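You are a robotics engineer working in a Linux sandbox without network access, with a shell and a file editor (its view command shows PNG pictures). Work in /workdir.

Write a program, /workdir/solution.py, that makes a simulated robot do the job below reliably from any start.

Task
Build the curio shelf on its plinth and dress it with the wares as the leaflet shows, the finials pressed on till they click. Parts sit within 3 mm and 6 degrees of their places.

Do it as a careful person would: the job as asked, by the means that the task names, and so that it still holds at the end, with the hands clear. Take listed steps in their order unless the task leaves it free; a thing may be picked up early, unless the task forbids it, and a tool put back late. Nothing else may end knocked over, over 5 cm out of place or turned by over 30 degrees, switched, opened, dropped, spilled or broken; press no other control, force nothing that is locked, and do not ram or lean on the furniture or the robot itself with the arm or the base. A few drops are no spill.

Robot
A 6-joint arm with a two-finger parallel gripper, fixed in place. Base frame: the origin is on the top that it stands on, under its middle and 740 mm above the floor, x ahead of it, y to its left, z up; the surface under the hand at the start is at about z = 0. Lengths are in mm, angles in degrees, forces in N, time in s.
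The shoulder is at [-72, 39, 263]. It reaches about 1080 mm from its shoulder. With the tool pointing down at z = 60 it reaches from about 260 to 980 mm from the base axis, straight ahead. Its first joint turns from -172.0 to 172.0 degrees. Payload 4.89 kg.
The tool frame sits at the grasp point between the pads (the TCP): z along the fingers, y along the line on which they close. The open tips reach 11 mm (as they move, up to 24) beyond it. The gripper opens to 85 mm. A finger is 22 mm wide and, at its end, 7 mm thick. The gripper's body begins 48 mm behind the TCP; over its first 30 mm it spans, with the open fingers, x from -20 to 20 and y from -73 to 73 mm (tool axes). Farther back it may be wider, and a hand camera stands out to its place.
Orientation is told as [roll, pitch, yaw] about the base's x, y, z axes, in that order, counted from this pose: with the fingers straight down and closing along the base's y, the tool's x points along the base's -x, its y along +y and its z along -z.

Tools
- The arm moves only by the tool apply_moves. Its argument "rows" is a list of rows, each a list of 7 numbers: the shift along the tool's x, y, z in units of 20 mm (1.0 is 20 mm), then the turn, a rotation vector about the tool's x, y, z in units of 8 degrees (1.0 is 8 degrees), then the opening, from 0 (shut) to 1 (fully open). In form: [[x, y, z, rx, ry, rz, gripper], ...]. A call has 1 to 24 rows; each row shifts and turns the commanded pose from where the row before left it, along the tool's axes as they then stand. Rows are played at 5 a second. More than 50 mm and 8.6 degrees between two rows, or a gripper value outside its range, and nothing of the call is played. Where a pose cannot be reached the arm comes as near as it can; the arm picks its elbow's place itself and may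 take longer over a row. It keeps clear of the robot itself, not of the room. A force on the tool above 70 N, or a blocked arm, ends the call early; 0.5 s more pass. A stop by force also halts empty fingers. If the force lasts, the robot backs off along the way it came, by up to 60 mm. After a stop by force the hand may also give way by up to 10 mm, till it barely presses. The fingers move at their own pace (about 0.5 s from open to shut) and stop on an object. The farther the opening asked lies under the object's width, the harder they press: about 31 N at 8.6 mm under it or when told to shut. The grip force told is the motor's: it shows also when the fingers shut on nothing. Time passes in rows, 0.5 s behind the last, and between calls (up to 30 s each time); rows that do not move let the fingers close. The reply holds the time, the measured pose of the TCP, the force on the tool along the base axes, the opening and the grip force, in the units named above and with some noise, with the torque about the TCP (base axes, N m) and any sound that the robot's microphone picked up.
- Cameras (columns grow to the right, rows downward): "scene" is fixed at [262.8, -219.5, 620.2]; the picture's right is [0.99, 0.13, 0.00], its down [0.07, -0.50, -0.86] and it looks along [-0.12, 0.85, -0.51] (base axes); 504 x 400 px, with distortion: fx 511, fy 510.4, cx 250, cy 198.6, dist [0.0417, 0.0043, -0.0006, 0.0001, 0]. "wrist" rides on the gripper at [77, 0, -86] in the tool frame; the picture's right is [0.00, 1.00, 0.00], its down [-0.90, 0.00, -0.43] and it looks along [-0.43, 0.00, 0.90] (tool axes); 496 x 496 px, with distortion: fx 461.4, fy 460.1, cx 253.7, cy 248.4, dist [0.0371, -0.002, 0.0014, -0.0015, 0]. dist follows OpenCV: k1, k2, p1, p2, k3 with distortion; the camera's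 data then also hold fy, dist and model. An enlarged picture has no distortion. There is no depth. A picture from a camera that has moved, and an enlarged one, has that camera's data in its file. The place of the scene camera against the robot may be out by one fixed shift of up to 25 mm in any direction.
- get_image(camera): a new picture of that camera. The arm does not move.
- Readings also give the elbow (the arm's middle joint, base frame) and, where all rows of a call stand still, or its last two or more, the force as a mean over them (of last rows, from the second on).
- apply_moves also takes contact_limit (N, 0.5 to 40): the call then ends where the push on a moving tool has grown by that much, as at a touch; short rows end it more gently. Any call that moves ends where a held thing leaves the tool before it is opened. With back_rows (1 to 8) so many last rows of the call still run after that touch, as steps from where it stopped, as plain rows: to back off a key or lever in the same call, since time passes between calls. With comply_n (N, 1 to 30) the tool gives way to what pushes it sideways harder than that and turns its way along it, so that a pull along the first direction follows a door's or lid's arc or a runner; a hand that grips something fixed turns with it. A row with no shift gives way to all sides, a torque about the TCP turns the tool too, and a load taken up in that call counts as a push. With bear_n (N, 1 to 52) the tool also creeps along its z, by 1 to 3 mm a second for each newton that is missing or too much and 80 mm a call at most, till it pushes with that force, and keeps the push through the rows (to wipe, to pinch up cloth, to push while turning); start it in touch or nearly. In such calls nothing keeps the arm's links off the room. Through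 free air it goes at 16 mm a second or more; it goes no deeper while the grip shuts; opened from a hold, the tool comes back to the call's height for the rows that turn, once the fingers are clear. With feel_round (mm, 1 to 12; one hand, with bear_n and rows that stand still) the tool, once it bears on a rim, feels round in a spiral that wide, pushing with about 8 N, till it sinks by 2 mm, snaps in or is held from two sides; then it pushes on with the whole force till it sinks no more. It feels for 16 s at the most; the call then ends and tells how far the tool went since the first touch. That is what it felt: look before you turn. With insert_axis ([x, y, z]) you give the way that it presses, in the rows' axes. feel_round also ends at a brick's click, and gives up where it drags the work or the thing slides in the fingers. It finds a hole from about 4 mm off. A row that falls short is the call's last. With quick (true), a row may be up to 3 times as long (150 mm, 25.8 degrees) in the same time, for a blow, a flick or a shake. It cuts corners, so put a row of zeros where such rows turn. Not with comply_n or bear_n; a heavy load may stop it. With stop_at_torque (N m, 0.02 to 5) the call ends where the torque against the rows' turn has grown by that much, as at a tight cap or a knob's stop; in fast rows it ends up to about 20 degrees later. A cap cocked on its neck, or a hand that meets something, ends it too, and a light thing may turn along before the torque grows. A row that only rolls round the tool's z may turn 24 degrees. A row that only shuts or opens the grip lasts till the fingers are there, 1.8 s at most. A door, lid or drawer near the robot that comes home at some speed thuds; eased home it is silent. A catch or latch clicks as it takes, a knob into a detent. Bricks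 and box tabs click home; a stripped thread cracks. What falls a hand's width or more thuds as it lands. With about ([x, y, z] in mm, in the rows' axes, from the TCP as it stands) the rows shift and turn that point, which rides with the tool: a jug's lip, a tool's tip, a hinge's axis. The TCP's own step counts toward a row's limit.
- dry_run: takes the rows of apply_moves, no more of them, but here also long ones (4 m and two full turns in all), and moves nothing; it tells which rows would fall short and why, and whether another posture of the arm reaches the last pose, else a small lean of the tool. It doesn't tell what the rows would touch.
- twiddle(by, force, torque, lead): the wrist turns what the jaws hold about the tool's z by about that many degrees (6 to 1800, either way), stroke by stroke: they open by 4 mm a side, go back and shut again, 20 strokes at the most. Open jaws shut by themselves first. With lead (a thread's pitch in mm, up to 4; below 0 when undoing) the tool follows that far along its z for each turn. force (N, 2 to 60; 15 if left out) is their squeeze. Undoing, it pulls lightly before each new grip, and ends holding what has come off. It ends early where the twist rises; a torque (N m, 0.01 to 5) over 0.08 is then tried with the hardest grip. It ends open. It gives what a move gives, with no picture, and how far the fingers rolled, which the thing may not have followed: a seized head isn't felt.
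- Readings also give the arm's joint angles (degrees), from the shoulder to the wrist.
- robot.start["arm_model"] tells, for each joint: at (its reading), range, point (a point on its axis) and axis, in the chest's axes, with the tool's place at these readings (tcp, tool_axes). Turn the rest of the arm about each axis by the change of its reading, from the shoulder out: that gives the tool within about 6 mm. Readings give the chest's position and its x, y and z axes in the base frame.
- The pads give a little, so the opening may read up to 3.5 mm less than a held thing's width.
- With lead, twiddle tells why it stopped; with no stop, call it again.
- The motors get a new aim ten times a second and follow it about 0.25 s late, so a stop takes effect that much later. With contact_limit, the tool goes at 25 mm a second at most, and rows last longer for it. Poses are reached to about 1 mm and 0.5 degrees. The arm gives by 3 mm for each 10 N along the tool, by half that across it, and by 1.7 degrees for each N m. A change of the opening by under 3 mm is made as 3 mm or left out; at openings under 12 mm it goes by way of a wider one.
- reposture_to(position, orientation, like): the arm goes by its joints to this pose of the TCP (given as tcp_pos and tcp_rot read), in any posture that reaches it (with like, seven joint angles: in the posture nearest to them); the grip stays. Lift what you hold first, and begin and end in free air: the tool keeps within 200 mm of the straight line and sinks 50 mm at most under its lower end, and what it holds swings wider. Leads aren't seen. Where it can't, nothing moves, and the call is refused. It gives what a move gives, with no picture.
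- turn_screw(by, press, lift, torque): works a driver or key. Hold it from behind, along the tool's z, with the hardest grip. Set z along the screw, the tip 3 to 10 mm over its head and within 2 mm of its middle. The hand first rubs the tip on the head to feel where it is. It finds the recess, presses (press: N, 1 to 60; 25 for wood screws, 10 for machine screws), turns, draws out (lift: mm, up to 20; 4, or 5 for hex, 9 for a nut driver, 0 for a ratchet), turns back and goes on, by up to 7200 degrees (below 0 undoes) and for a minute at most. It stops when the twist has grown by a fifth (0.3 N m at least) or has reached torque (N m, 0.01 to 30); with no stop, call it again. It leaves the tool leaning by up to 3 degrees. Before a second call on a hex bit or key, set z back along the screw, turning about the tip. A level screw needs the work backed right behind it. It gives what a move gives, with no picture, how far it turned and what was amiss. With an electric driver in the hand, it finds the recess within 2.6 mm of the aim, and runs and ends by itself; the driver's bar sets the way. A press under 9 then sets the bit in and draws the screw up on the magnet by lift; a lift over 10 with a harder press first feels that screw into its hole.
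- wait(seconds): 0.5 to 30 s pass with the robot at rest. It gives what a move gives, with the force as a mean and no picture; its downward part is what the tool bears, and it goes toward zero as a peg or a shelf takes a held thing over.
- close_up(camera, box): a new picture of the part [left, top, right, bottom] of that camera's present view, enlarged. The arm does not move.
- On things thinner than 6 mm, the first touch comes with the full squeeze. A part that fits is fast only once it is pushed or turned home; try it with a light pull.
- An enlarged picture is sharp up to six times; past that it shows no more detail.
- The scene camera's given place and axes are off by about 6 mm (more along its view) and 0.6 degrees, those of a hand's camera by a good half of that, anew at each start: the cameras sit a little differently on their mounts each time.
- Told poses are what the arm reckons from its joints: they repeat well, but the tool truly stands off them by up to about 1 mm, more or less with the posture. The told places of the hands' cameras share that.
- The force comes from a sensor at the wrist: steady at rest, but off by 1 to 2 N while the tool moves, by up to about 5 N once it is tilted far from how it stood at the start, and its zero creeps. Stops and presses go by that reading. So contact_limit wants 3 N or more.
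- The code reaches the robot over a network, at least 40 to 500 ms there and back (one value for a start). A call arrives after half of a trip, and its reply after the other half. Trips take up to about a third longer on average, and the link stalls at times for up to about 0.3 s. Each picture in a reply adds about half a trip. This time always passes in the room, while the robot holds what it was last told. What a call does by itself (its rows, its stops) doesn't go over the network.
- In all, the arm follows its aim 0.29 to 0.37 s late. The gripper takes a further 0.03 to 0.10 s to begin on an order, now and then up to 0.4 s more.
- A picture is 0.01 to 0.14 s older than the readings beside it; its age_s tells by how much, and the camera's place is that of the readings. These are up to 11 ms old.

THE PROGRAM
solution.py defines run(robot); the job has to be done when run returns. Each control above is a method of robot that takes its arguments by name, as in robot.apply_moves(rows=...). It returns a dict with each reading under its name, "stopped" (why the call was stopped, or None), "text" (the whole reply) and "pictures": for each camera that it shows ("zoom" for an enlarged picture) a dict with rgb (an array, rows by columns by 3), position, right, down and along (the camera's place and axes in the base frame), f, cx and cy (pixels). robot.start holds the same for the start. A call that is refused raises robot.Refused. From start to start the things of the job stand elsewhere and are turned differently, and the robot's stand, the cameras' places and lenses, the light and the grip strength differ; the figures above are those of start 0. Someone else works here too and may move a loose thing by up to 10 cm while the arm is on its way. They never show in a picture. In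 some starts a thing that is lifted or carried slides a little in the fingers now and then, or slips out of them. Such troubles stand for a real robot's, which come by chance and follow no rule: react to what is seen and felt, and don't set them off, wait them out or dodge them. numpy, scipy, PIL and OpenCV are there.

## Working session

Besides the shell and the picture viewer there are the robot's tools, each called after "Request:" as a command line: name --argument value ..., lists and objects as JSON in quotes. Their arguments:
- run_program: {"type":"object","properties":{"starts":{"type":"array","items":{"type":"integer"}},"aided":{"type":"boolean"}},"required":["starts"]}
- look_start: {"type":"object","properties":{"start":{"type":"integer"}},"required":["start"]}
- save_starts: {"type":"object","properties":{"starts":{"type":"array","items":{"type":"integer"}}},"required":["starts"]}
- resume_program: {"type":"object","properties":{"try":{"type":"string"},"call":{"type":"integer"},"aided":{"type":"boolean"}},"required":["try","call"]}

Start 0 reads:
t: 0.0
tcp_pos: [62.0, 483.2, 313.2]
tcp_rot: [0.0, 0.0, 0.0]
ft_force: [0.0, 0.0, 0.0]
moment: [0.0, 0.0, 0.0]
finger_gap: 85.1
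grasp_force: 0.1
joint angles: [73.7, -0.6, 0.0, 110.4, 109.8, 90.0, 73.6]
elbow: [52.0, -2.0, 688.1]
chest position: [-0.2, 0.0, 263.0]
chest axes: [[1.0, 0.0, 0.0], [0.0, 1.0, 0.0], [0.0, 0.0, 1.0]]
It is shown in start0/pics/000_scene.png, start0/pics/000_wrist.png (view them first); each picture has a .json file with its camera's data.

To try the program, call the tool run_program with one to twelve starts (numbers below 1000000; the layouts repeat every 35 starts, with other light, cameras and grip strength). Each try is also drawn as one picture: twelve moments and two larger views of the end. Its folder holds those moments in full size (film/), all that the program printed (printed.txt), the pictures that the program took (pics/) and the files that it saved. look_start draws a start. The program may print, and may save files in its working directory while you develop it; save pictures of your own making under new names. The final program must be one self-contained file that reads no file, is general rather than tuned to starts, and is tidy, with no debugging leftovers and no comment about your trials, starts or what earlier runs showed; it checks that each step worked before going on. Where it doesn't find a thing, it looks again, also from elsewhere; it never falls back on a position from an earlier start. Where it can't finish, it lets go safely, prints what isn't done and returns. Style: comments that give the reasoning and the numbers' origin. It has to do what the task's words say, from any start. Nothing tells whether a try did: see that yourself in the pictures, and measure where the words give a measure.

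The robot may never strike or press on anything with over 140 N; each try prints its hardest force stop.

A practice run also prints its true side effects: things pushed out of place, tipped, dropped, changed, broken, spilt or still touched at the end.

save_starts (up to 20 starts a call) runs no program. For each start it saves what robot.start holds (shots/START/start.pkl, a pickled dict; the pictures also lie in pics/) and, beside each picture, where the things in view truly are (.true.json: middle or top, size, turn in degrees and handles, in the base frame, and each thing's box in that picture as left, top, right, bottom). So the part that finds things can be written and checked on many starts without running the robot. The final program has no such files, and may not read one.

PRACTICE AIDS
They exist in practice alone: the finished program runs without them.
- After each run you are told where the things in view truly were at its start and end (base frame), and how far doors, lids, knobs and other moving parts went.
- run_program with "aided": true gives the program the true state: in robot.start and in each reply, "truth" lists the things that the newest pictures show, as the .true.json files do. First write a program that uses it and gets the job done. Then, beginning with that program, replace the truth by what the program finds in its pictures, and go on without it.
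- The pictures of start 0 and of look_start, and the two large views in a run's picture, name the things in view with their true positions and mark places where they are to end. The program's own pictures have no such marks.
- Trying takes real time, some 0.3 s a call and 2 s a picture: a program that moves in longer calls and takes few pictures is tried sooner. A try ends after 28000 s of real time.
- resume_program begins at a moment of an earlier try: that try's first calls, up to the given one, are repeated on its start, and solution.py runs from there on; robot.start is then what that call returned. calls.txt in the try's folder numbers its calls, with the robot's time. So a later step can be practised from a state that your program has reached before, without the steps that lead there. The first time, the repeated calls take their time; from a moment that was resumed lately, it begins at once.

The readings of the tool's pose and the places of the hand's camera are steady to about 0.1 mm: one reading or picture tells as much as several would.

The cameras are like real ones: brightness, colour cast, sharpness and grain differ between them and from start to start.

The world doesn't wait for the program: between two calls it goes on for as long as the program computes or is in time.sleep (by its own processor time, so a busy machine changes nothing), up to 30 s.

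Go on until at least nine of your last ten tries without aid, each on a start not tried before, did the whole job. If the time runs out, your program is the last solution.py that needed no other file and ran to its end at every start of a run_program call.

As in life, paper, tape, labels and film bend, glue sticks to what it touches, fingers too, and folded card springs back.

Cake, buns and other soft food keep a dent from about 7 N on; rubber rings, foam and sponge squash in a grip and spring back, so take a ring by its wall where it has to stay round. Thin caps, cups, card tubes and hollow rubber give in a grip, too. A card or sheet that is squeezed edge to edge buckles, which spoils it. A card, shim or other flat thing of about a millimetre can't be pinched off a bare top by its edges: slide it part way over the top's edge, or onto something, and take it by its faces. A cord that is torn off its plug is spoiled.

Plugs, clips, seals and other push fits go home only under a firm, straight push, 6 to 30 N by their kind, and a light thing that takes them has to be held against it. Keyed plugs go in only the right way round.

```bash
cd /workdir; ls -laR . | head -50; cat start0/pics/*.json; nproc; free -g; python3 -c "import cv2, scipy, numpy; print(cv2.__version__, scipy.__version__, numpy.__version__)"; python3 --version
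```

```text
.:
total 16
drwxr-xr-x  4 agent agent 4096 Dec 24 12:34 .
drwxr-xr-x 22 root  root  4096 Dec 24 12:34 ..
drwxr-xr-x  2 agent agent 4096 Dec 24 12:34 pics
drwxr-xr-x  3 agent agent 4096 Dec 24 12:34 start0

./pics:
total 8
drwxr-xr-x 2 agent agent 4096 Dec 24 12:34 .
drwxr-xr-x 4 agent agent 4096 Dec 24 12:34 ..

./start0:
total 12
drwxr-xr-x 3 agent agent 4096 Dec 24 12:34 .
drwxr-xr-x 4 agent agent 4096 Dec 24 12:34 ..
drwxr-xr-x 2 agent agent 4096 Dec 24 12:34 pics

./start0/pics:
total 612
drwxr-xr-x 2 agent agent   4096 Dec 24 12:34 .
drwxr-xr-x 3 agent agent   4096 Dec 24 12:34 ..
-rw-r--r-- 1 agent agent    271 Jan  1  1970 000_scene.json
-rw-r--r-- 1 agent agent 314761 Jan  1  1970 000_scene.png
-rw-r--r-- 1 agent agent    270 Jan  1  1970 000_wrist.json
-rw-r--r-- 1 agent agent 291559 Jan  1  1970 000_wrist.png
{"position": [262.8, -219.5, 620.2], "right": [0.9911, 0.1334, 0.0], "down": [0.0676, -0.5021, -0.8622], "along": [-0.115, 0.8545, -0.5066], "f": 511.0, "cx": 250.0, "cy": 198.6, "fy": 510.4, "dist": [0.0417, 0.0043, -0.0006, 0.0001, 0], "model": "radial", "age_s": 0.03}{"position": [-15.6, 483.1, 398.6], "right": [0.0007, 1.0, 0.0016], "down": [0.9026, -0.0014, 0.4305], "along": [0.4305, 0.0011, -0.9026], "f": 461.4, "cx": 253.7, "cy": 248.4, "fy": 460.1, "dist": [0.0371, -0.002, 0.0014, -0.0015, 0], "model": "radial", "age_s": 0.033}2
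               total        used        free      shared  buff/cache   available
Mem:               3           0           3           0           0           3
Swap:              0           0           0
4.12.0 1.16.1 2.3.5
Python 3.13.15
```

View /workdir/start0/pics/000_scene.png

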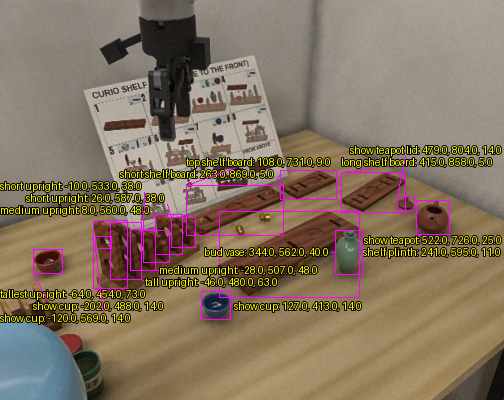

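View /workdir/start0/pics/000_wrist.png

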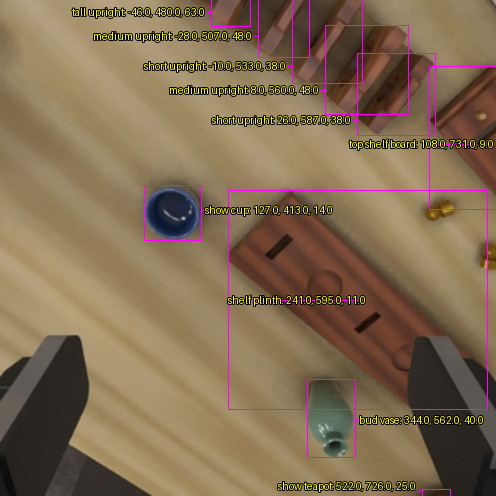

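Request:
save_starts --starts '[0,1,2,3,4,5,6,7,8,9,10,11,12,13,14,15,16,17,18,19]'

```text
shots/0: start.pkl, pics/000_scene.true.json, pics/000_wrist.true.json
shots/1: start.pkl, pics/000_scene.true.json, pics/000_wrist.true.json
shots/2: start.pkl, pics/000_scene.true.json, pics/000_wrist.true.json
shots/3: start.pkl, pics/000_scene.true.json, pics/000_wrist.true.json
shots/4: start.pkl, pics/000_scene.true.json, pics/000_wrist.true.json
shots/5: start.pkl, pics/000_scene.true.json, pics/000_wrist.true.json
shots/6: start.pkl, pics/000_scene.true.json, pics/000_wrist.true.json
shots/7: start.pkl, pics/000_scene.true.json, pics/000_wrist.true.json
shots/8: start.pkl, pics/000_scene.true.json, pics/000_wrist.true.json
shots/9: start.pkl, pics/000_scene.true.json, pics/000_wrist.true.json
shots/10: start.pkl, pics/000_scene.true.json, pics/000_wrist.true.json
shots/11: start.pkl, pics/000_scene.true.json, pics/000_wrist.true.json
shots/12: start.pkl, pics/000_scene.true.json, pics/000_wrist.true.json
shots/13: start.pkl, pics/000_scene.true.json, pics/000_wrist.true.json
shots/14: start.pkl, pics/000_scene.true.json, pics/000_wrist.true.json
shots/15: start.pkl, pics/000_scene.true.json, pics/000_wrist.true.json
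shots/16: start.pkl, pics/000_scene.true.json, pics/000_wrist.true.json
shots/17: start.pkl, pics/000_scene.true.json, pics/000_wrist.true.json
shots/18: start.pkl, pics/000_scene.true.json, pics/000_wrist.true.json
shots/19: start.pkl, pics/000_scene.true.json, pics/000_wrist.true.json
```

Request:
save_starts --starts '[20,21,22,23,24,25,26,27,28,29,30,31,32,33,34]'

```text
shots/20: start.pkl, pics/000_scene.true.json, pics/000_wrist.true.json
shots/21: start.pkl, pics/000_scene.true.json, pics/000_wrist.true.json
shots/22: start.pkl, pics/000_scene.true.json, pics/000_wrist.true.json
shots/23: start.pkl, pics/000_scene.true.json, pics/000_wrist.true.json
shots/24: start.pkl, pics/000_scene.true.json, pics/000_wrist.true.json
shots/25: start.pkl, pics/000_scene.true.json, pics/000_wrist.true.json
shots/26: start.pkl, pics/000_scene.true.json, pics/000_wrist.true.json
shots/27: start.pkl, pics/000_scene.true.json, pics/000_wrist.true.json
shots/28: start.pkl, pics/000_scene.true.json, pics/000_wrist.true.json
shots/29: start.pkl, pics/000_scene.true.json, pics/000_wrist.true.json
shots/30: start.pkl, pics/000_scene.true.json, pics/000_wrist.true.json
shots/31: start.pkl, pics/000_scene.true.json, pics/000_wrist.true.json
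shots/32: start.pkl, pics/000_scene.true.json, pics/000_wrist.true.json
shots/33: start.pkl, pics/000_scene.true.json, pics/000_wrist.true.json
shots/34: start.pkl, pics/000_scene.true.json, pics/000_wrist.true.json
```

```bash
cd /workdir; ls shots/0 shots/0/pics; cat shots/0/pics/000_scene.true.json; echo; cat shots/0/pics/000_wrist.true.json; python3 -c "
import pickle
d=pickle.load(open('shots/0/start.pkl','rb'))
for k,v in d.items():
    if k=='pictures':
        for c,p in v.items():
            print(c,{a:(b if a!='rgb' else b.shape) for a,b in p.items()})
    else: print(k,v)
"
```

```text
shots/0:
pics
start.pkl

shots/0/pics:
000_scene.json
000_scene.png
000_scene.true.json
000_wrist.json
000_wrist.png
000_wrist.true.json
{"time_s": 0.0, "things": [{"name": "shelf plinth", "centre": [241.0, 595.0, 11.0], "size": [290.0, 84.0, 22.0], "yaw": 47.0, "tilt": 0, "foot_top_z": [0.0, 22.0], "box": [219, 211, 359, 297]}, {"name": "medium upright", "centre": [-28.0, 507.0, 48.0], "size": [10.0, 58.0, 78.0], "yaw": 56.0, "tilt": 0, "foot_top_z": [9.0, 87.0], "box": [130, 229, 155, 270]}, {"name": "medium upright", "centre": [8.0, 560.0, 48.0], "size": [10.0, 58.0, 78.0], "yaw": 56.0, "tilt": 0, "foot_top_z": [9.0, 87.0], "box": [155, 214, 182, 254]}, {"name": "tallest upright", "centre": [-64.0, 454.0, 73.0], "size": [10.0, 58.0, 128.0], "yaw": 56.0, "tilt": 0, "foot_top_z": [9.0, 137.0], "box": [93, 220, 127, 288]}, {"name": "short upright", "centre": [26.0, 587.0, 38.0], "size": [10.0, 58.0, 58.0], "yaw": 56.0, "tilt": 0, "foot_top_z": [9.0, 67.0], "box": [171, 217, 195, 247]}, {"name": "tall upright", "centre": [-46.0, 480.0, 63.0], "size": [10.0, 58.0, 108.0], "yaw": 56.0, "tilt": 0, "foot_top_z": [9.0, 117.0], "box": [110, 222, 141, 279]}, {"name": "short upright",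 "centre": [-10.0, 533.0, 38.0], "size": [10.0, 58.0, 58.0], "yaw": 56.0, "tilt": 0, "foot_top_z": [9.0, 67.0], "box": [143, 230, 169, 262]}, {"name": "long shelf board", "centre": [415.0, 858.0, 5.0], "size": [180.0, 58.0, 10.0], "yaw": -127.0, "tilt": 0, "foot_top_z": [0.0, 10.0], "box": [341, 172, 405, 212]}, {"name": "short shelf board", "centre": [263.0, 869.0, 5.0], "size": [130.0, 58.0, 10.0], "yaw": 47.0, "tilt": 0, "foot_top_z": [0.0, 10.0], "box": [280, 170, 336, 199]}, {"name": "top shelf board", "centre": [108.0, 731.0, 9.0], "size": [224.0, 58.0, 18.0], "yaw": 46.0, "tilt": 0, "foot_top_z": [0.0, 18.0], "box": [186, 185, 283, 235]}, {"name": "show cup", "centre": [-202.0, 488.0, 14.0], "size": [48.0, 48.0, 28.0], "yaw": -48.0, "tilt": 0, "foot_top_z": [0.0, 28.0], "box": [33, 249, 62, 273]}, {"name": "show cup", "centre": [-120.0, 569.0, 14.0], "size": [48.0, 48.0, 28.0], "yaw": -108.0, "tilt": 0, "foot_top_z": [0.0, 28.0], "box": [95, 236, 111, 248]}, {"name": "show cup", "centre": [127.0, 413.0, 14.0], "size": [48.0, 48.0, 28.0], "yaw": 82.0, "tilt": 0, "foot_top_z": [0.0, 28.0], "box": [201, 291, 230, 319]}, {"name": "bud vase", "centre": [344.0, 562.0, 40.0], "size": [48.0, 46.0, 81.0], "yaw": 63.0, "tilt": 0, "foot_top_z": [0.0, 81.0], "box": [335, 230, 362, 274]}, {"name": "show teapot", "centre": [522.0, 726.0, 25.0], "size": [91.0, 63.0, 50.0], "yaw": -107.0, "tilt": 0, "foot_top_z": [0.0, 50.0], "handles": [[534.0, 765.0, 31.0]], "box": [416, 200, 449, 234]}, {"name": "show teapot lid", "centre": [479.0, 804.0, 14.0], "size": [34.0, 34.0, 27.0], "yaw": -39.0, "tilt": 0, "foot_top_z": [0.0, 27.0], "box": [397, 196, 414, 210]}]}
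{"time_s": 0.0, "things": [{"name": "shelf plinth", "centre": [241.0, 595.0, 11.0], "size": [290.0, 84.0, 22.0], "yaw": 47.0, "tilt": 0, "foot_top_z": [0.0, 22.0], "box": [228, 190, 487, 409]}, {"name": "medium upright", "centre": [-28.0, 507.0, 48.0], "size": [10.0, 58.0, 78.0], "yaw": 56.0, "tilt": 0, "foot_top_z": [9.0, 87.0], "box": [258, -4, 309, 57]}, {"name": "medium upright", "centre": [8.0, 560.0, 48.0], "size": [10.0, 58.0, 78.0], "yaw": 56.0, "tilt": 0, "foot_top_z": [9.0, 87.0], "box": [325, 25, 408, 114]}, {"name": "tallest upright", "centre": [-64.0, 454.0, 73.0], "size": [10.0, 58.0, 128.0], "yaw": 56.0, "tilt": 0, "foot_top_z": [9.0, 137.0]}, {"name": "short upright", "centre": [26.0, 587.0, 38.0], "size": [10.0, 58.0, 58.0], "yaw": 56.0, "tilt": 0, "foot_top_z": [9.0, 67.0], "box": [357, 53, 435, 135]}, {"name": "tall upright", "centre": [-46.0, 480.0, 63.0], "size": [10.0, 58.0, 108.0], "yaw": 56.0, "tilt": 0, "foot_top_z": [9.0, 117.0], "box": [211, -4, 250, 26]}, {"name": "short upright", "centre": [-10.0, 533.0, 38.0], "size": [10.0, 58.0, 58.0], "yaw": 56.0, "tilt": 0, "foot_top_z": [9.0, 67.0], "box": [292, -4, 362, 83]}, {"name": "long shelf board", "centre": [415.0, 858.0, 5.0], "size": [180.0, 58.0, 10.0], "yaw": -127.0, "tilt": 0, "foot_top_z": [0.0, 10.0]}, {"name": "short shelf board", "centre": [263.0, 869.0, 5.0], "size": [130.0, 58.0, 10.0], "yaw": 47.0, "tilt": 0, "foot_top_z": [0.0, 10.0]}, {"name": "top shelf board", "centre": [108.0, 731.0, 9.0], "size": [224.0, 58.0, 18.0], "yaw": 46.0, "tilt": 0, "foot_top_z": [0.0, 18.0], "box": [429, 66, 508, 209]}, {"name": "show cup", "centre": [-202.0, 488.0, 14.0], "size": [48.0, 48.0, 28.0], "yaw": -48.0, "tilt": 0, "foot_top_z": [0.0, 28.0]}, {"name": "show cup", "centre": [-120.0, 569.0, 14.0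], "size": [48.0, 48.0, 28.0], "yaw": -108.0, "tilt": 0, "foot_top_z": [0.0, 28.0]}, {"name": "show cup", "centre": [127.0, 413.0, 14.0], "size": [48.0, 48.0, 28.0], "yaw": 82.0, "tilt": 0, "foot_top_z": [0.0, 28.0], "box": [144, 185, 201, 240]}, {"name": "bud vase", "centre": [344.0, 562.0, 40.0], "size": [48.0, 46.0, 81.0], "yaw": 63.0, "tilt": 0, "foot_top_z": [0.0, 81.0], "box": [307, 379, 355, 457]}, {"name": "show teapot", "centre": [522.0, 726.0, 25.0], "size": [91.0, 63.0, 50.0], "yaw": -107.0, "tilt": 0, "foot_top_z": [0.0, 50.0], "handles": [[534.0, 765.0, 31.0]], "box": [422, 489, 450, 503]}, {"name": "show teapot lid", "centre": [479.0, 804.0, 14.0], "size": [34.0, 34.0, 27.0], "yaw": -39.0, "tilt": 0, "foot_top_z": [0.0, 27.0]}]}stopped None
text t: 0.0
tcp_pos: [62.0, 483.2, 313.2]
tcp_rot: [0.0, 0.0, 0.0]
ft_force: [0.0, 0.0, 0.0]
moment: [0.0, 0.0, 0.0]
finger_gap: 85.1
grasp_force: 0.1
joint angles: [73.7, -0.6, 0.0, 110.4, 109.8, 90.0, 73.6]
elbow: [52.0, -2.0, 688.1]
chest position: [-0.2, 0.0, 263.0]
chest axes: [[1.0, 0.0, 0.0], [0.0, 1.0, 0.0], [0.0, 0.0, 1.0]]
t 0.0
tcp_pos [62.0, 483.2, 313.2]
tcp_rot [0.0, 0.0, 0.0]
ft_force [0.0, 0.0, 0.0]
moment [0.0, 0.0, 0.0]
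finger_gap 85.1
grasp_force 0.1
joint angles [73.7, -0.6, 0.0, 110.4, 109.8, 90.0, 73.6]
elbow [52.0, -2.0, 688.1]
chest position [-0.2, 0.0, 263.0]
chest axes [[1.0, 0.0, 0.0], [0.0, 1.0, 0.0], [0.0, 0.0, 1.0]]
scene {'position': array([ 262.8, -219.5,  620.2]), 'right': array([0.9911, 0.1334, 0.    ]), 'down': array([ 0.0676, -0.5021, -0.8622]), 'along': array([-0.115 ,  0.8545, -0.5066]), 'f': 511.0, 'cx': 250.0, 'cy': 198.6, 'fy': 510.4, 'dist': array([ 0.0417,  0.0043, -0.0006,  0.0001,  0.    ]), 'model': 'radial', 'age_s': 0.03, 'rgb': (400, 504, 3)}
wrist {'position': array([-15.6, 483.1, 398.6]), 'right': array([7.0e-04, 1.0e+00, 1.6e-03]), 'down': array([ 0.9026, -0.0014,  0.4305]), 'along': array([ 0.4305,  0.0011, -0.9026]), 'f': 461.4, 'cx': 253.7, 'cy': 248.4, 'fy': 460.1, 'dist': array([ 0.0371, -0.002 ,  0.0014, -0.0015,  0.    ]), 'model': 'radial', 'age_s': 0.033, 'rgb': (496, 496, 3)}
arm_model {'at': [73.66, -0.6, 0.0, 110.42, 109.84, 89.99, 73.65], 'range': [[-170.0, 170.0], [-95.0, 112.0], [0.0, 0.0], [2.0, 164.0], [-66.0, 273.0], [-170.0, 170.0], [-175.0, 175.0]], 'point': [[60.0, 0.0, 0.0], [-72.4, 38.8, 0.0], [-72.4, 38.8, 0.0], [52.0, -2.3, 425.0], [155.8, 351.6, 292.1], [33.9, 387.3, 292.1], [62.1, 483.3, 192.1]], 'axis': [[0.0, 0.0, 1.0], [-0.9596, 0.2814, 0.0], [0.0, 0.0, 0.0], [-0.9596, 0.2814, 0.0], [0.9596, -0.2814, 0.0], [-0.2814, -0.9596, -0.0002], [-0.0001, 0.0002, -1.0]], 'slides': [False, False, False, False, False, False, False], 'tcp': [62.0, 483.3, 50.0], 'tool_axes': [[-1.0, -0.0001, 0.0001], [-0.0001, 1.0, 0.0002], [-0.0001, 0.0002, -1.0]]}
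```

View /workdir/shots/0/pics/000_scene.png

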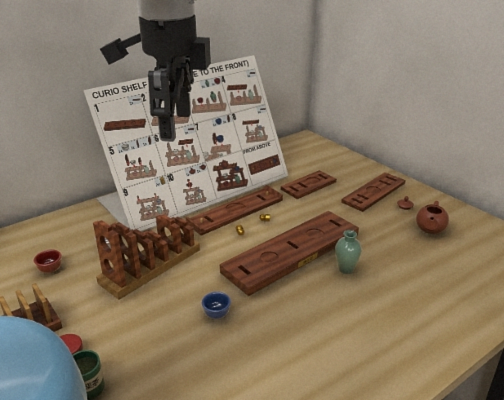

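```bash
cd /workdir; mkdir -p v; python3 -c "
import cv2, numpy as np
for k in range(3):
    ims=[]
    for s in range(k*12,k*12+12):
        if s<35:
            im=cv2.imread(f'shots/{s}/pics/000_scene.png')
            print(s, im.shape, end=';')
            im=cv2.resize(im,(504,400))
            cv2.putText(im,str(s),(5,25),0,0.9,(0,0,255),2)
        else: im=np.zeros((400,504,3),np.uint8)
        ims.append(im)
    cv2.imwrite(f'v/m{k}.png',np.vstack([np.hstack(ims[i*4:i*4+4]) for i in range(3)]))
"
```

```text
0 (400, 504, 3);1 (400, 504, 3);2 (400, 504, 3);3 (400, 504, 3);4 (400, 504, 3);5 (400, 504, 3);6 (400, 504, 3);7 (400, 504, 3);8 (400, 504, 3);9 (400, 504, 3);10 (400, 504, 3);11 (400, 504, 3);12 (400, 504, 3);13 (400, 504, 3);14 (400, 504, 3);15 (400, 504, 3);16 (400, 504, 3);17 (400, 504, 3);18 (400, 504, 3);19 (400, 504, 3);20 (400, 504, 3);21 (400, 504, 3);22 (400, 504, 3);23 (400, 504, 3);24 (400, 504, 3);25 (400, 504, 3);26 (400, 504, 3);27 (400, 504, 3);28 (400, 504, 3);29 (400, 504, 3);30 (400, 504, 3);31 (400, 504, 3);32 (400, 504, 3);33 (400, 504, 3);34 (400, 504, 3);
```

View /workdir/v/m0.png

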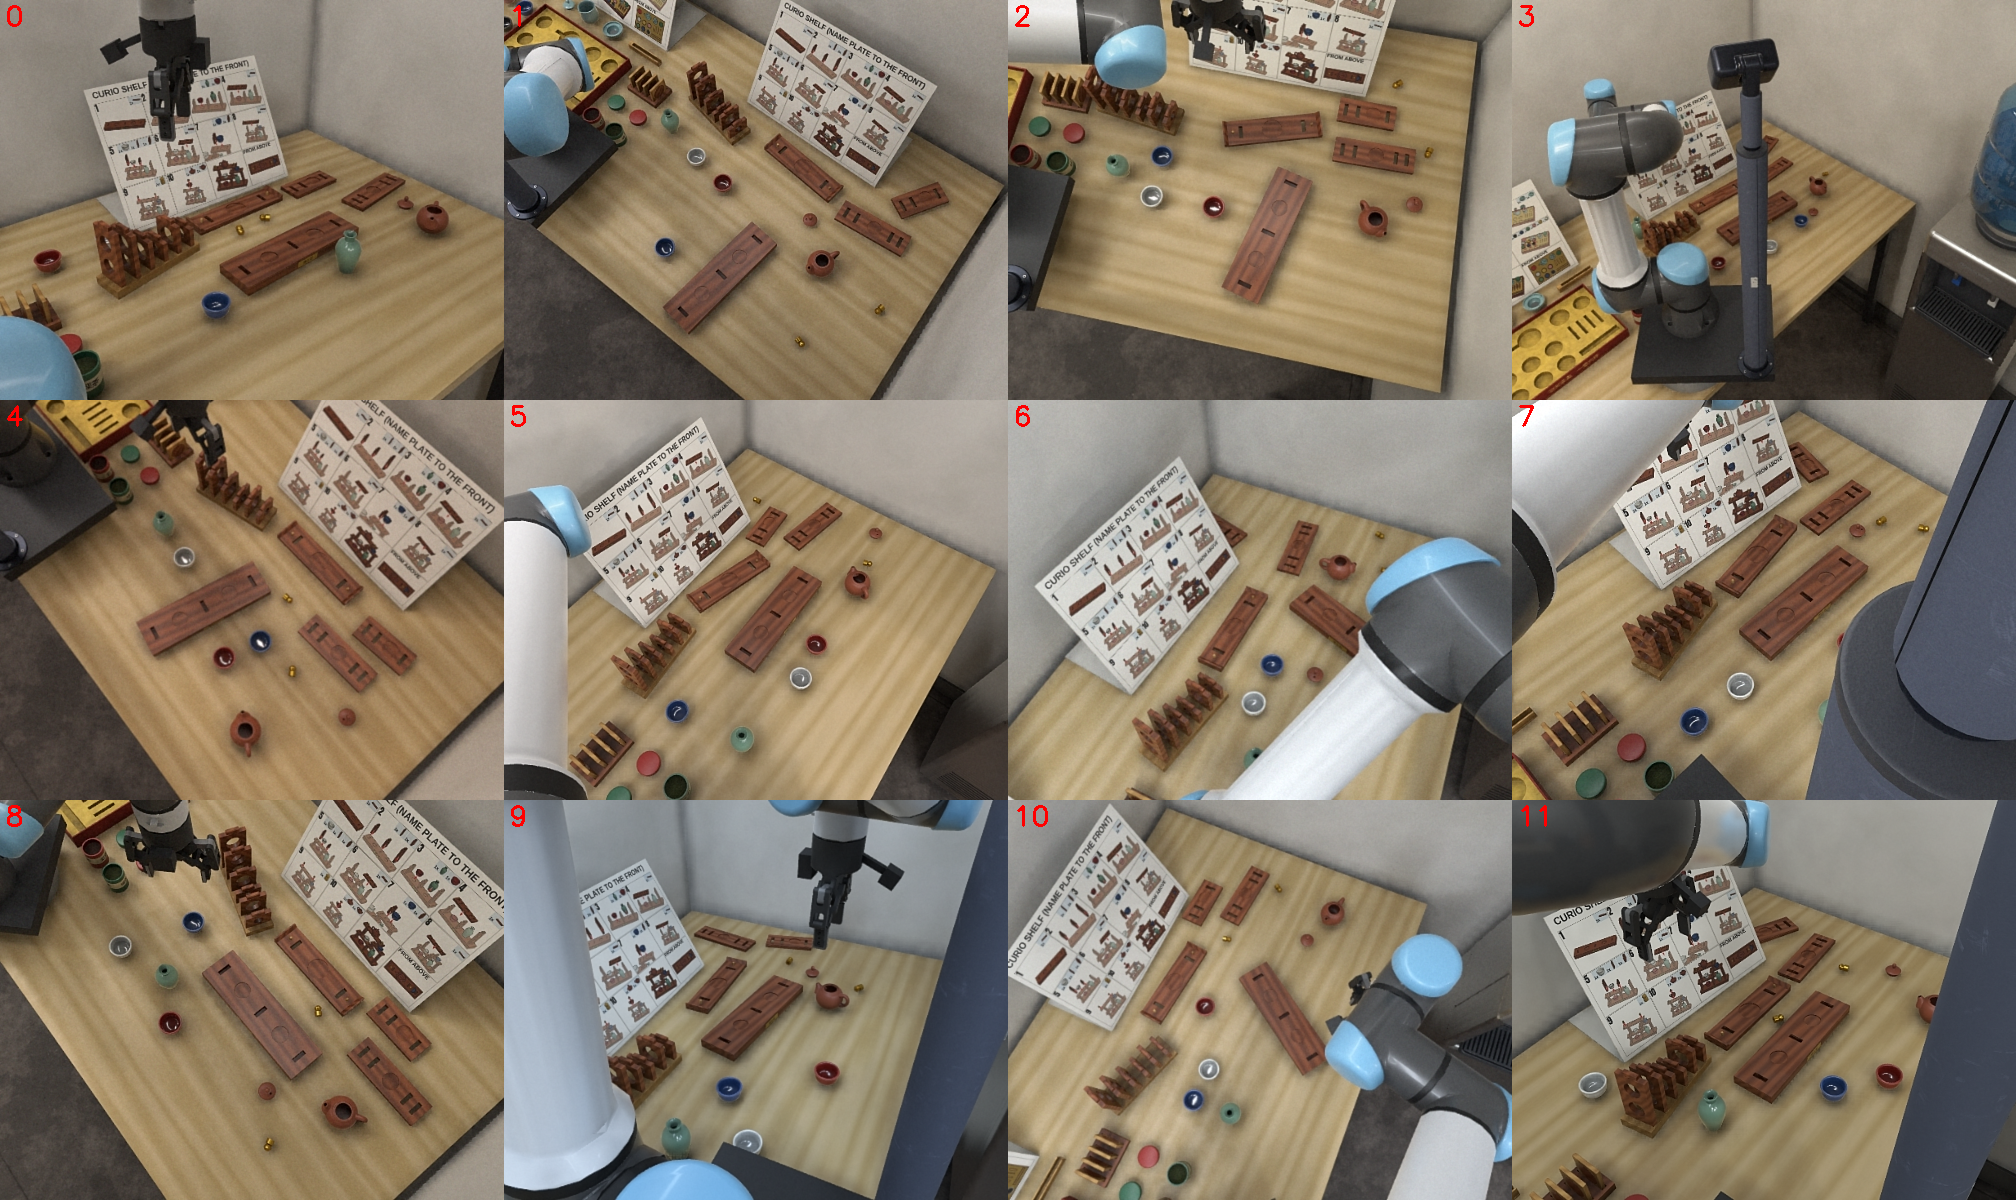

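View /workdir/v/m1.png

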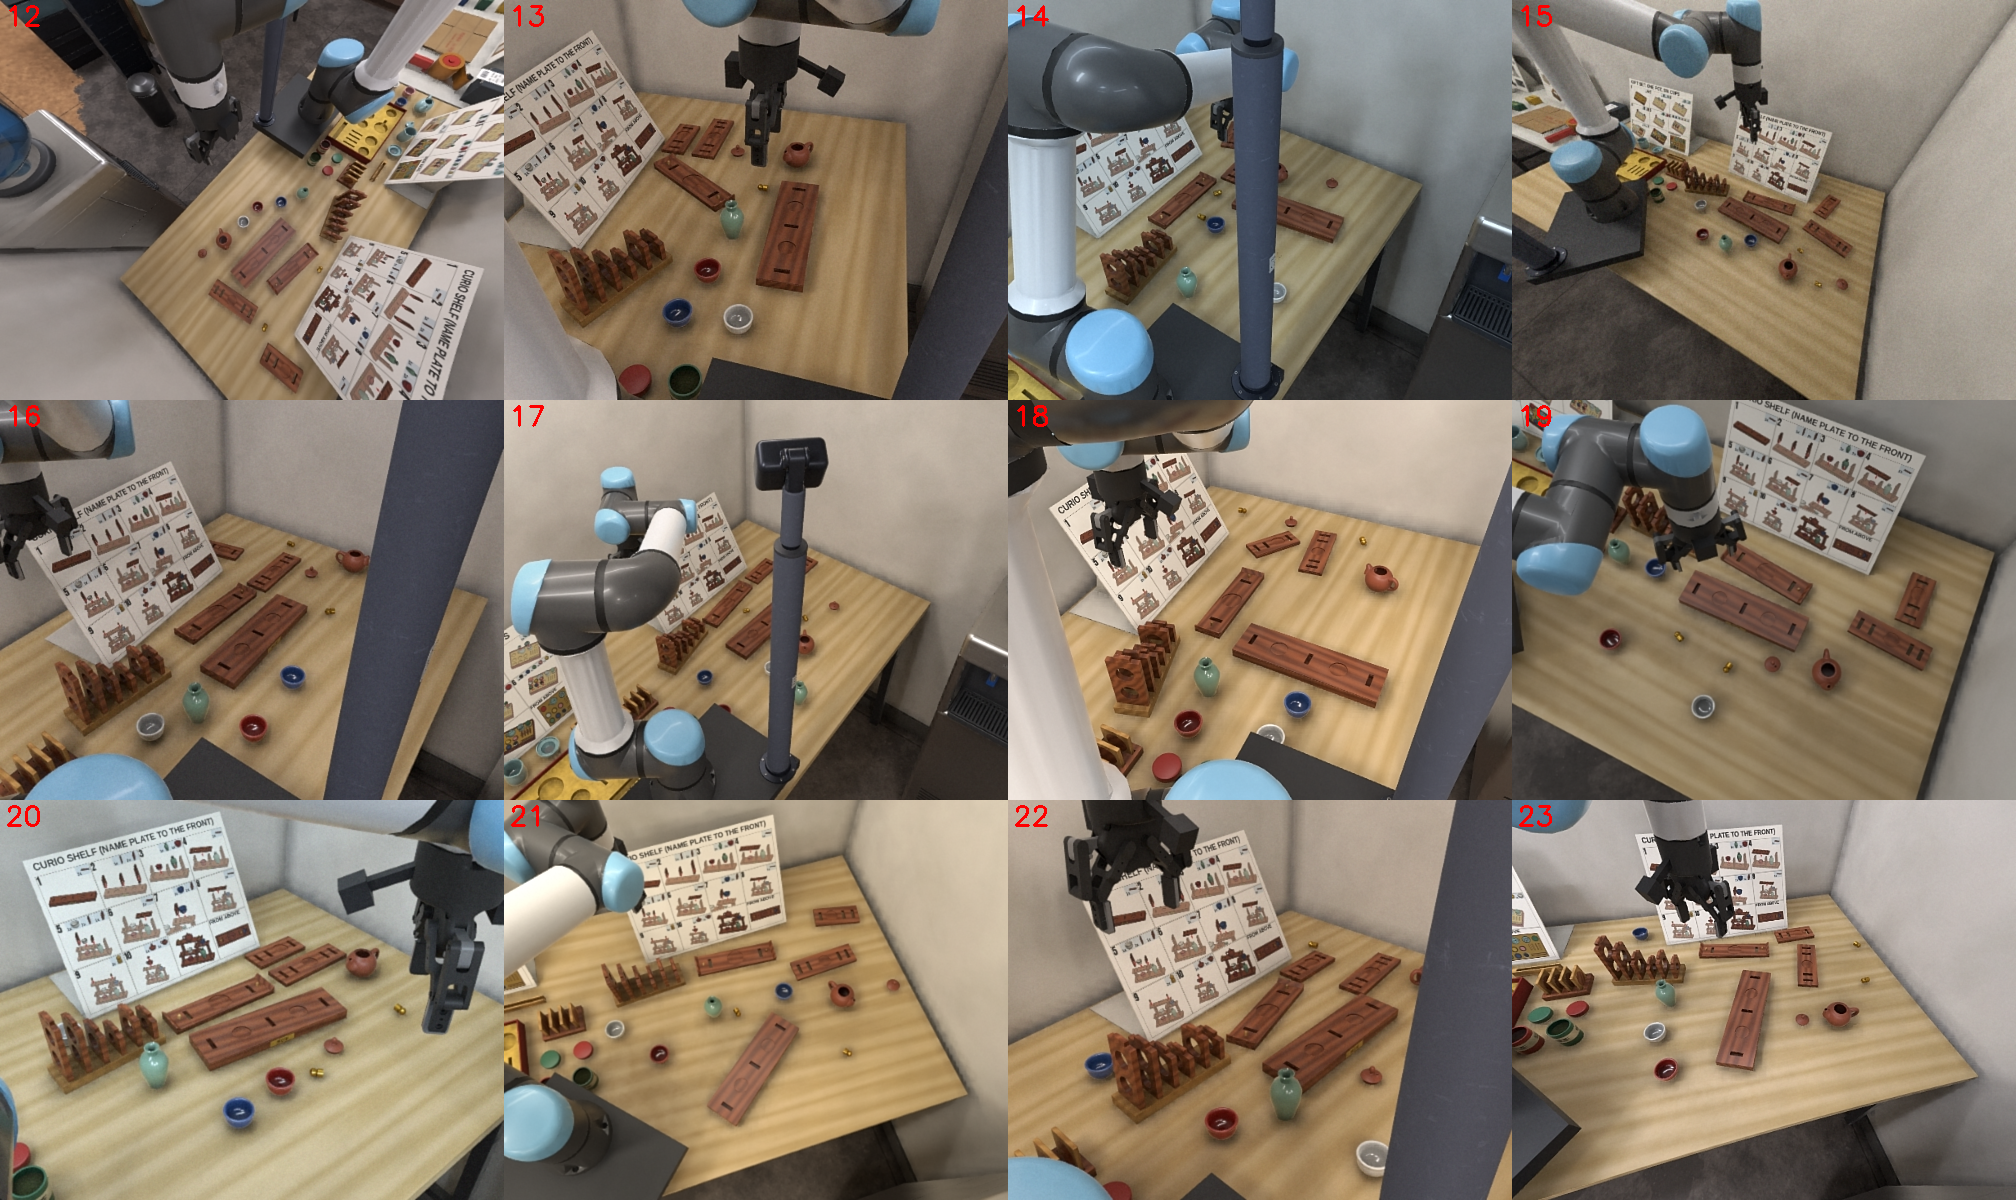

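```bash
cd /workdir; cat > tab.py <<'E'
import json,pickle,numpy as np
for s in range(35):
    d=pickle.load(open(f'shots/{s}/start.pkl','rb'))
    T={}
    for c in ('scene','wrist'):
        for t in json.load(open(f'shots/{s}/pics/000_{c}.true.json'))['things']:
            T[(t['name'],tuple(t['centre']))]=t
    def g(n): return [t for (a,b),t in T.items() if a==n]
    def f(n): return ' '.join('(%d,%d,%d)'%(t['centre'][0],t['centre'][1],t['yaw']) for t in g(n))
    print(s,'tcp',[int(x) for x in d['tcp_pos']],[int(x) for x in d['tcp_rot']],'pl',f('shelf plinth'),'tallest',f('tallest upright'),'top',f('top shelf board'),'L',f('long shelf board'),'S',f('short shelf board'),len(T))
names={}
for s in range(35):
    for c in ('scene','wrist'):
        for t in json.load(open(f'shots/{s}/pics/000_{c}.true.json'))['things']:
            names.setdefault(t['name'],set()).add((tuple(t['size']),tuple(t['foot_top_z'])))
for k,v in names.items(): print(k,v)
E
python3 tab.py
```

```text
0 tcp [62, 483, 313] [0, 0, 0] pl (241,595,47) tallest (-64,454,56) top (108,731,46) L (415,858,-127) S (263,869,47) 16
1 tcp [-339, -697, 431] [0, 0, 0] pl (64,-612,173) tallest (430,-243,-103) top (417,-596,-97) L (383,-828,-86) S (518,-882,-32) 16
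2 tcp [385, -498, 312] [0, 0, 0] pl (131,-632,167) tallest (366,-207,-97) top (370,-594,-73) L (354,-831,-89) S (450,-800,-90) 16
3 tcp [450, 227, 264] [0, 0, 0] pl (508,-184,-50) tallest (360,153,-44) top (623,-47,-51) L (753,-239,-44) S (906,-218,153) 16
4 tcp [298, -352, 314] [0, 0, 0] pl (162,-504,-11) tallest (367,-263,-75) top (431,-586,-89) L (317,-764,-87) S (405,-817,-84) 16
5 tcp [508, 232, 318] [0, 0, 0] pl (592,-225,-44) tallest (469,104,-40) top (715,-128,-60) L (862,-379,-54) S (880,-252,-40) 16
6 tcp [-247, -735, 432] [0, 0, 0] pl (143,-651,159) tallest (388,-239,-102) top (385,-562,-92) L (347,-853,-85) S (556,-830,-16) 16
7 tcp [447, -413, 343] [0, 0, 0] pl (260,-580,-90) tallest (370,-275,-76) top (412,-597,-80) L (384,-822,-91) S (538,-884,166) 16
8 tcp [85, 434, 257] [0, 0, 0] pl (248,598,46) tallest (-99,501,26) top (136,710,45) L (357,866,46) S (247,884,45) 16
9 tcp [104, -518, 302] [0, 0, 0] pl (270,-604,-100) tallest  top (407,-682,-89) L (498,-898,-8) S (316,-951,-166) 16
10 tcp [418, 365, 260] [0, 0, 0] pl (322,490,101) tallest (-123,446,27) top (97,678,40) L (355,851,40) S (238,872,43) 16
11 tcp [446, -452, 252] [0, 0, 0] pl (260,-580,-90) tallest (375,-274,-82) top (389,-603,-91) L (389,-835,-87) S (521,-873,66) 16
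12 tcp [0, -499, 344] [0, 0, 0] pl (255,-613,-96) tallest (391,-246,-78) top (379,-593,-102) L (270,-823,-172) S (511,-862,7) 16
13 tcp [136, -453, 287] [0, 0, 0] pl (110,-572,-88) tallest (418,-301,-117) top (358,-681,148) L (370,-875,-90) S (450,-850,-90) 16
14 tcp [253, -583, 285] [0, 0, 0] pl (140,-652,8) tallest (321,-216,-86) top (405,-542,-90) L (354,-765,-87) S (463,-865,111) 16
15 tcp [559, -35, 335] [0, 0, 0] pl (528,-139,-50) tallest (311,129,-27) top (620,-76,-40) L (770,-304,-61) S (850,-169,30) 16
16 tcp [516, -255, 253] [0, 0, 0] pl (260,-530,-90) tallest (398,-174,-98) top (387,-551,-94) L (370,-775,-90) S (557,-777,-171) 16
17 tcp [479, -295, 332] [0, 0, 0] pl (264,-589,-92) tallest (393,-280,-80) top (426,-600,-84) L (333,-882,-92) S (438,-806,-88) 16
18 tcp [431, -362, 260] [0, 0, 0] pl (146,-458,-1) tallest (391,-234,-74) top (368,-563,-90) L (257,-826,97) S (376,-809,-125) 16
19 tcp [184, 529, 289] [0, 0, 0] pl (191,588,46) tallest (-123,428,44) top (114,669,38) L (364,874,40) S (296,973,136) 16
20 tcp [422, 301, 348] [0, 0, 0] pl (256,624,36) tallest (-72,464,46) top (153,687,41) L (322,845,45) S (247,884,45) 16
21 tcp [498, 126, 327] [0, 0, 0] pl (393,-250,-6) tallest (401,164,-41) top (645,-56,-48) L (751,-280,-42) S (912,-250,123) 16
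22 tcp [329, -293, 336] [0, 0, 0] pl (249,-610,-92) tallest (389,-274,-93) top (399,-601,105) L (327,-864,-86) S (450,-800,-90) 16
23 tcp [519, -200, 243] [0, 0, 0] pl (515,-296,-158) tallest (438,90,-55) top (705,-121,-57) L (771,-349,-153) S (884,-247,-45) 16
24 tcp [85, -476, 333] [0, 0, 0] pl (270,-488,-83) tallest (386,-131,-87) top (394,-523,-97) L (233,-811,141) S (466,-813,-102) 16
25 tcp [413, 226, 259] [0, 0, 0] pl (546,-152,-43) tallest (318,139,-30) top (637,-23,-43) L (784,-306,-68) S (948,-187,-121) 16
26 tcp [514, 52, 266] [0, 0, 0] pl (603,-237,-44) tallest (410,93,-38) top (704,-143,-35) L (875,-319,-43) S (801,-554,-57) 16
27 tcp [334, -370, 341] [0, 0, 0] pl (262,-525,-99) tallest (385,-170,-90) top (420,-492,81) L (268,-797,-117) S (397,-766,-75) 16
28 tcp [267, 542, 262] [0, 0, 0] pl (245,592,42) tallest (-114,467,38) top (120,698,45) L (392,830,21) S (279,976,135) 16
29 tcp [527, -193, 348] [0, 0, 0] pl (284,-546,-90) tallest (327,-167,-88) top (429,-492,-98) L (370,-775,-90) S (450,-750,-90) 16
30 tcp [595, -209, 342] [0, 0, 0] pl (547,-182,-44) tallest  top (608,-47,-45) L (785,-266,-46) S (794,-165,-47) 13
31 tcp [258, -412, 326] [0, 0, 0] pl (499,-104,130) tallest (421,159,-43) top (627,-80,-47) L (778,-264,-49) S (813,-177,-45) 16
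32 tcp [426, -368, 340] [0, 0, 0] pl (122,-517,11) tallest (357,-251,-85) top (420,-598,-95) L (130,-777,4) S (371,-803,-92) 16
33 tcp [508, -155, 277] [0, 0, 0] pl (488,-120,-35) tallest (376,196,-54) top (621,-40,-41) L (776,-312,-13) S (813,-177,-45) 16
34 tcp [102, -551, 289] [0, 0, 0] pl (269,-557,-86) tallest (399,-215,-79) top (391,-527,-85) L (370,-775,-92) S (450,-750,-90) 16
shelf plinth {((290.0, 84.0, 22.0), (0.0, 22.0))}
medium upright {((10.0, 58.0, 78.0), (9.0, 87.0))}
tallest upright {((10.0, 58.0, 128.0), (9.0, 137.0))}
short upright {((10.0, 58.0, 58.0), (9.0, 67.0))}
tall upright {((10.0, 58.0, 108.0), (9.0, 117.0))}
long shelf board {((180.0, 58.0, 10.0), (0.0, 10.0))}
short shelf board {((130.0, 58.0, 10.0), (0.0, 10.0))}
top shelf board {((224.0, 58.0, 18.0), (0.0, 18.0))}
show cup {((48.0, 48.0, 28.0), (0.0, 28.0))}
bud vase {((48.0, 46.0, 81.0), (0.0, 81.0))}
show teapot {((91.0, 63.0, 50.0), (0.0, 50.0))}
show teapot lid {((34.0, 34.0, 27.0), (0.0, 27.0))}
brass finial {((15.0, 15.0, 23.0), (0.0, 15.0))}
curio shelf leaflet {((420.0, 183.0, 270.0), (0.0, 270.0))}
```

```bash
cd /workdir; cat > solution.py <<'E'
import numpy as np, cv2
def run(robot):
    r=robot.close_up(camera='scene',box=[265,0,445,190])
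    print(r['text'])
    print({k:v for k,v in r['pictures']['zoom'].items() if k!='rgb'}, r['pictures']['zoom']['rgb'].shape)
    print(robot.start.get('truth'))
    print(dir(robot))
E
```

```text
(no output)
```

Request:
run_program --starts '[1]' --aided true

```text
start 1: the program ran to its end; ended at 1 s after 1 calls; force stops 0; side effects: none; picture: runs/003_start1/film.png
truly, at the start (base frame, mm): shelf plinth middle [64.0, -612.0, 11.0], turned 173.0 degrees; medium upright middle [416.0, -305.0, 48.0], turned -103.0 degrees; medium upright middle [402.0, -368.0, 48.0], turned -103.0 degrees; tallest upright middle [430.0, -243.0, 73.0], turned -103.0 degrees; short upright middle [395.0, -399.0, 38.0], turned -103.0 degrees; tall upright middle [423.0, -274.0, 63.0], turned -103.0 degrees; short upright middle [409.0, -336.0, 38.0], turned -103.0 degrees; long shelf board middle [383.0, -828.0, 5.0], turned -86.0 degrees; short shelf board middle [518.0, -882.0, 5.0], turned -32.0 degrees; top shelf board middle [417.0, -596.0, 9.0], turned -97.0 degrees; show cup middle [251.0, -465.0, 14.0], turned -96.0 degrees; show cup middle [269.0, -363.0, 14.0], turned 163.0 degrees; show cup middle [34.0, -464.0, 14.0], turned -30.0 degrees; bud vase middle [303.0, -248.0, 40.0], turned 119.0 degrees; show teapot middle [231.0, -784.0, 25.0], turned 157.0 degrees; show teapot lid middle [307.0, -695.0, 14.0], turned 132.0 degrees
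truly, at the end (base frame, mm): shelf plinth middle [64.0, -612.0, 11.0], turned 173.0 degrees; medium upright middle [416.0, -305.0, 48.0], turned -103.0 degrees; medium upright middle [402.0, -368.0, 48.0], turned -103.0 degrees; tallest upright middle [430.0, -243.0, 73.0], turned -103.0 degrees; short upright middle [395.0, -399.0, 38.0], turned -103.0 degrees; tall upright middle [423.0, -274.0, 63.0], turned -103.0 degrees; short upright middle [409.0, -336.0, 38.0], turned -103.0 degrees; long shelf board middle [383.0, -828.0, 5.0], turned -86.0 degrees; short shelf board middle [518.0, -882.0, 5.0], turned -32.0 degrees; top shelf board middle [417.0, -596.0, 9.0], turned -97.0 degrees; show cup middle [251.0, -465.0, 14.0], turned -96.0 degrees; show cup middle [269.0, -363.0, 14.0], turned 163.0 degrees; show cup middle [34.0, -464.0, 14.0], turned -30.0 degrees; bud vase middle [303.0, -248.0, 40.0], turned 119.0 degrees; show teapot middle [231.0, -784.0, 25.0], turned 157.0 degrees; show teapot lid middle [307.0, -695.0, 14.0], turned 132.0 degrees
 -103.0, 'tilt': 0, 'foot_top_z': [9.0, 87.0]}, {'name': 'medium upright', 'centre': [402.0, -368.0, 48.0], 'size': [10.0, 58.0, 78.0], 'yaw': -103.0, 'tilt': 0, 'foot_top_z': [9.0, 87.0]}, {'name': 'tallest upright', 'centre': [430.0, -243.0, 73.0], 'size': [10.0, 58.0, 128.0], 'yaw': -103.0, 'tilt': 0, 'foot_top_z': [9.0, 137.0]}, {'name': 'short upright', 'centre': [395.0, -399.0, 38.0], 'size': [10.0, 58.0, 58.0], 'yaw': -103.0, 'tilt': 0, 'foot_top_z': [9.0, 67.0]}, {'name': 'tall upright', 'centre': [423.0, -274.0, 63.0], 'size': [10.0, 58.0, 108.0], 'yaw': -103.0, 'tilt': 0, 'foot_top_z': [9.0, 117.0]}, {'name': 'short upright', 'centre': [409.0, -336.0, 38.0], 'size': [10.0, 58.0, 58.0], 'yaw': -103.0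, 'tilt': 0, 'foot_top_z': [9.0, 67.0]}, {'name': 'long shelf board', 'centre': [383.0, -828.0, 5.0], 'size': [180.0, 58.0, 10.0], 'yaw': -86.0, 'tilt': 0, 'foot_top_z': [0.0, 10.0]}, {'name': 'short shelf board', 'centre': [518.0, -882.0, 5.0], 'size': [130.0, 58.0, 10.0], 'yaw': -32.0, 'tilt': 0, 'foot_top_z': [0.0, 10.0]}, {'name': 'top shelf board', 'centre': [417.0, -596.0, 9.0], 'size': [224.0, 58.0, 18.0], 'yaw': -97.0, 'tilt': 0, 'foot_top_z': [0.0, 18.0]}, {'name': 'show cup', 'centre': [251.0, -465.0, 14.0], 'size': [48.0, 48.0, 28.0], 'yaw': -96.0, 'tilt': 0, 'foot_top_z': [0.0, 28.0]}, {'name': 'show cup', 'centre': [269.0, -363.0, 14.0], 'size': [48.0, 48.0, 28.0], 'yaw': 163.0, 'tilt': 0, 'foot_top_z': [0.0, 28.0]}, {'name': 'show cup', 'centre': [34.0, -464.0, 14.0], 'size': [48.0, 48.0, 28.0], 'yaw': -30.0, 'tilt': 0, 'foot_top_z': [0.0, 28.0]}, {'name': 'bud vase', 'centre': [303.0, -248.0, 40.0], 'size': [48.0, 46.0, 81.0], 'yaw': 119.0, 'tilt': 0, 'foot_top_z': [0.0, 81.0]}, {'name': 'show teapot', 'centre': [231.0, -784.0, 25.0], 'size': [91.0, 63.0, 50.0], 'yaw': 157.0, 'tilt': 0, 'foot_top_z': [0.0, 50.0], 'handles': [[268.0, -799.0, 31.0]]}, {'name': 'show teapot lid', 'centre': [307.0, -695.0, 14.0], 'size': [34.0, 34.0, 27.0], 'yaw': 132.0, 'tilt': 0, 'foot_top_z': [0.0, 27.0]}]
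['Refused', '__class__', '__delattr__', '__dict__', '__dir__', '__doc__', '__eq__', '__firstlineno__', '__format__', '__ge__', '__getattr__', '__getattribute__', '__getstate__', '__gt__', '__hash__', '__init__', '__init_subclass__', '__le__', '__lt__', '__module__', '__ne__', '__new__', '__reduce__', '__reduce_ex__', '__repr__', '__setattr__', '__sizeof__', '__static_attributes__', '__str__', '__subclasshook__', '__weakref__', '_answer', '_n', 'start']
```

```bash
cd /workdir; ls -R runs/003_start1; head -c 1500 runs/003_start1/printed.txt; cat runs/003_start1/calls.txt; cat runs/003_start1/pics/*zoom*.json
```

```text
runs/003_start1:
calls.txt
film
film.png
pics
printed.txt
solution.py

runs/003_start1/film:
00_0s.png
01_0s.png
02_0s.png
03_0s.png
04_0s.png
05_0s.png
06_1s.png
07_1s.png
08_1s.png
09_1s.png
10_1s.png
11_1s.png

runs/003_start1/pics:
000_scene.json
000_scene.png
000_wrist.json
000_wrist.png
001_zoom.json
001_zoom.png
2.09 times; it has an f, cx and cy of its own
{'position': array([-164.8, -888.2, 1171. ]), 'right': array([ 0.6054, -0.7959,  0.    ]), 'down': array([-0.7211, -0.5485, -0.4233]), 'along': array([ 0.3369,  0.2562, -0.906 ]), 'f': 1061.0, 'cx': 33.5, 'cy': 413.1, 'age_s': 0.089} (396, 504, 3)
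[{'name': 'shelf plinth', 'centre': [64.0, -612.0, 11.0], 'size': [290.0, 84.0, 22.0], 'yaw': 173.0, 'tilt': 0, 'foot_top_z': [0.0, 22.0]}, {'name': 'medium upright', 'centre': [416.0, -305.0, 48.0], 'size': [10.0, 58.0, 78.0], 'yaw': -103.0, 'tilt': 0, 'foot_top_z': [9.0, 87.0]}, {'name': 'medium upright', 'centre': [402.0, -368.0, 48.0], 'size': [10.0, 58.0, 78.0], 'yaw': -103.0, 'tilt': 0, 'foot_top_z': [9.0, 87.0]}, {'name': 'tallest upright', 'centre': [430.0, -243.0, 73.0], 'size': [10.0, 58.0, 128.0], 'yaw': -103.0, 'tilt': 0, 'foot_top_z': [9.0, 137.0]}, {'name': 'short upright', 'centre': [395.0, -399.0, 38.0], 'size': [10.0, 58.0, 58.0], 'yaw': -103.0, 'tilt': 0, 'foot_top_z': [9.0, 67.0]}, {'name': 'tall upright', 'centre': [423.0, -274.0, 63.0], 'size': [10.0, 58.0, 108.0], 'yaw': -103.0, 'tilt': 0, 'foot_top_z': [9.0, 117.0]}, {'name': 'short upright', 'centre': [409.0, -336.0, 38.0], 'size': [10.0, 58.0, 58.0], 'yaw': -103.0, 'tilt': 0, 'foot_top_z': [9.0, 67.0]}, {'name': 'long shelf board', 'centre': [383.0, -828.0, 5.0], 'size': [180.0, 58.0, 10.0], 'yaw': -86.0, 'tilt': 0, 'foot_top_z': [0.0, 10.0]}, {'name': 'short shelf board', 'centre': [518.0, -882.0, 5.0], 'size': 1 0.2 s close_up
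{"position": [-164.8, -888.2, 1171.0], "right": [0.6054, -0.7959, 0.0], "down": [-0.7211, -0.5485, -0.4233], "along": [0.3369, 0.2562, -0.906], "f": 1061.0, "cx": 33.5, "cy": 413.1, "age_s": 0.089}
```

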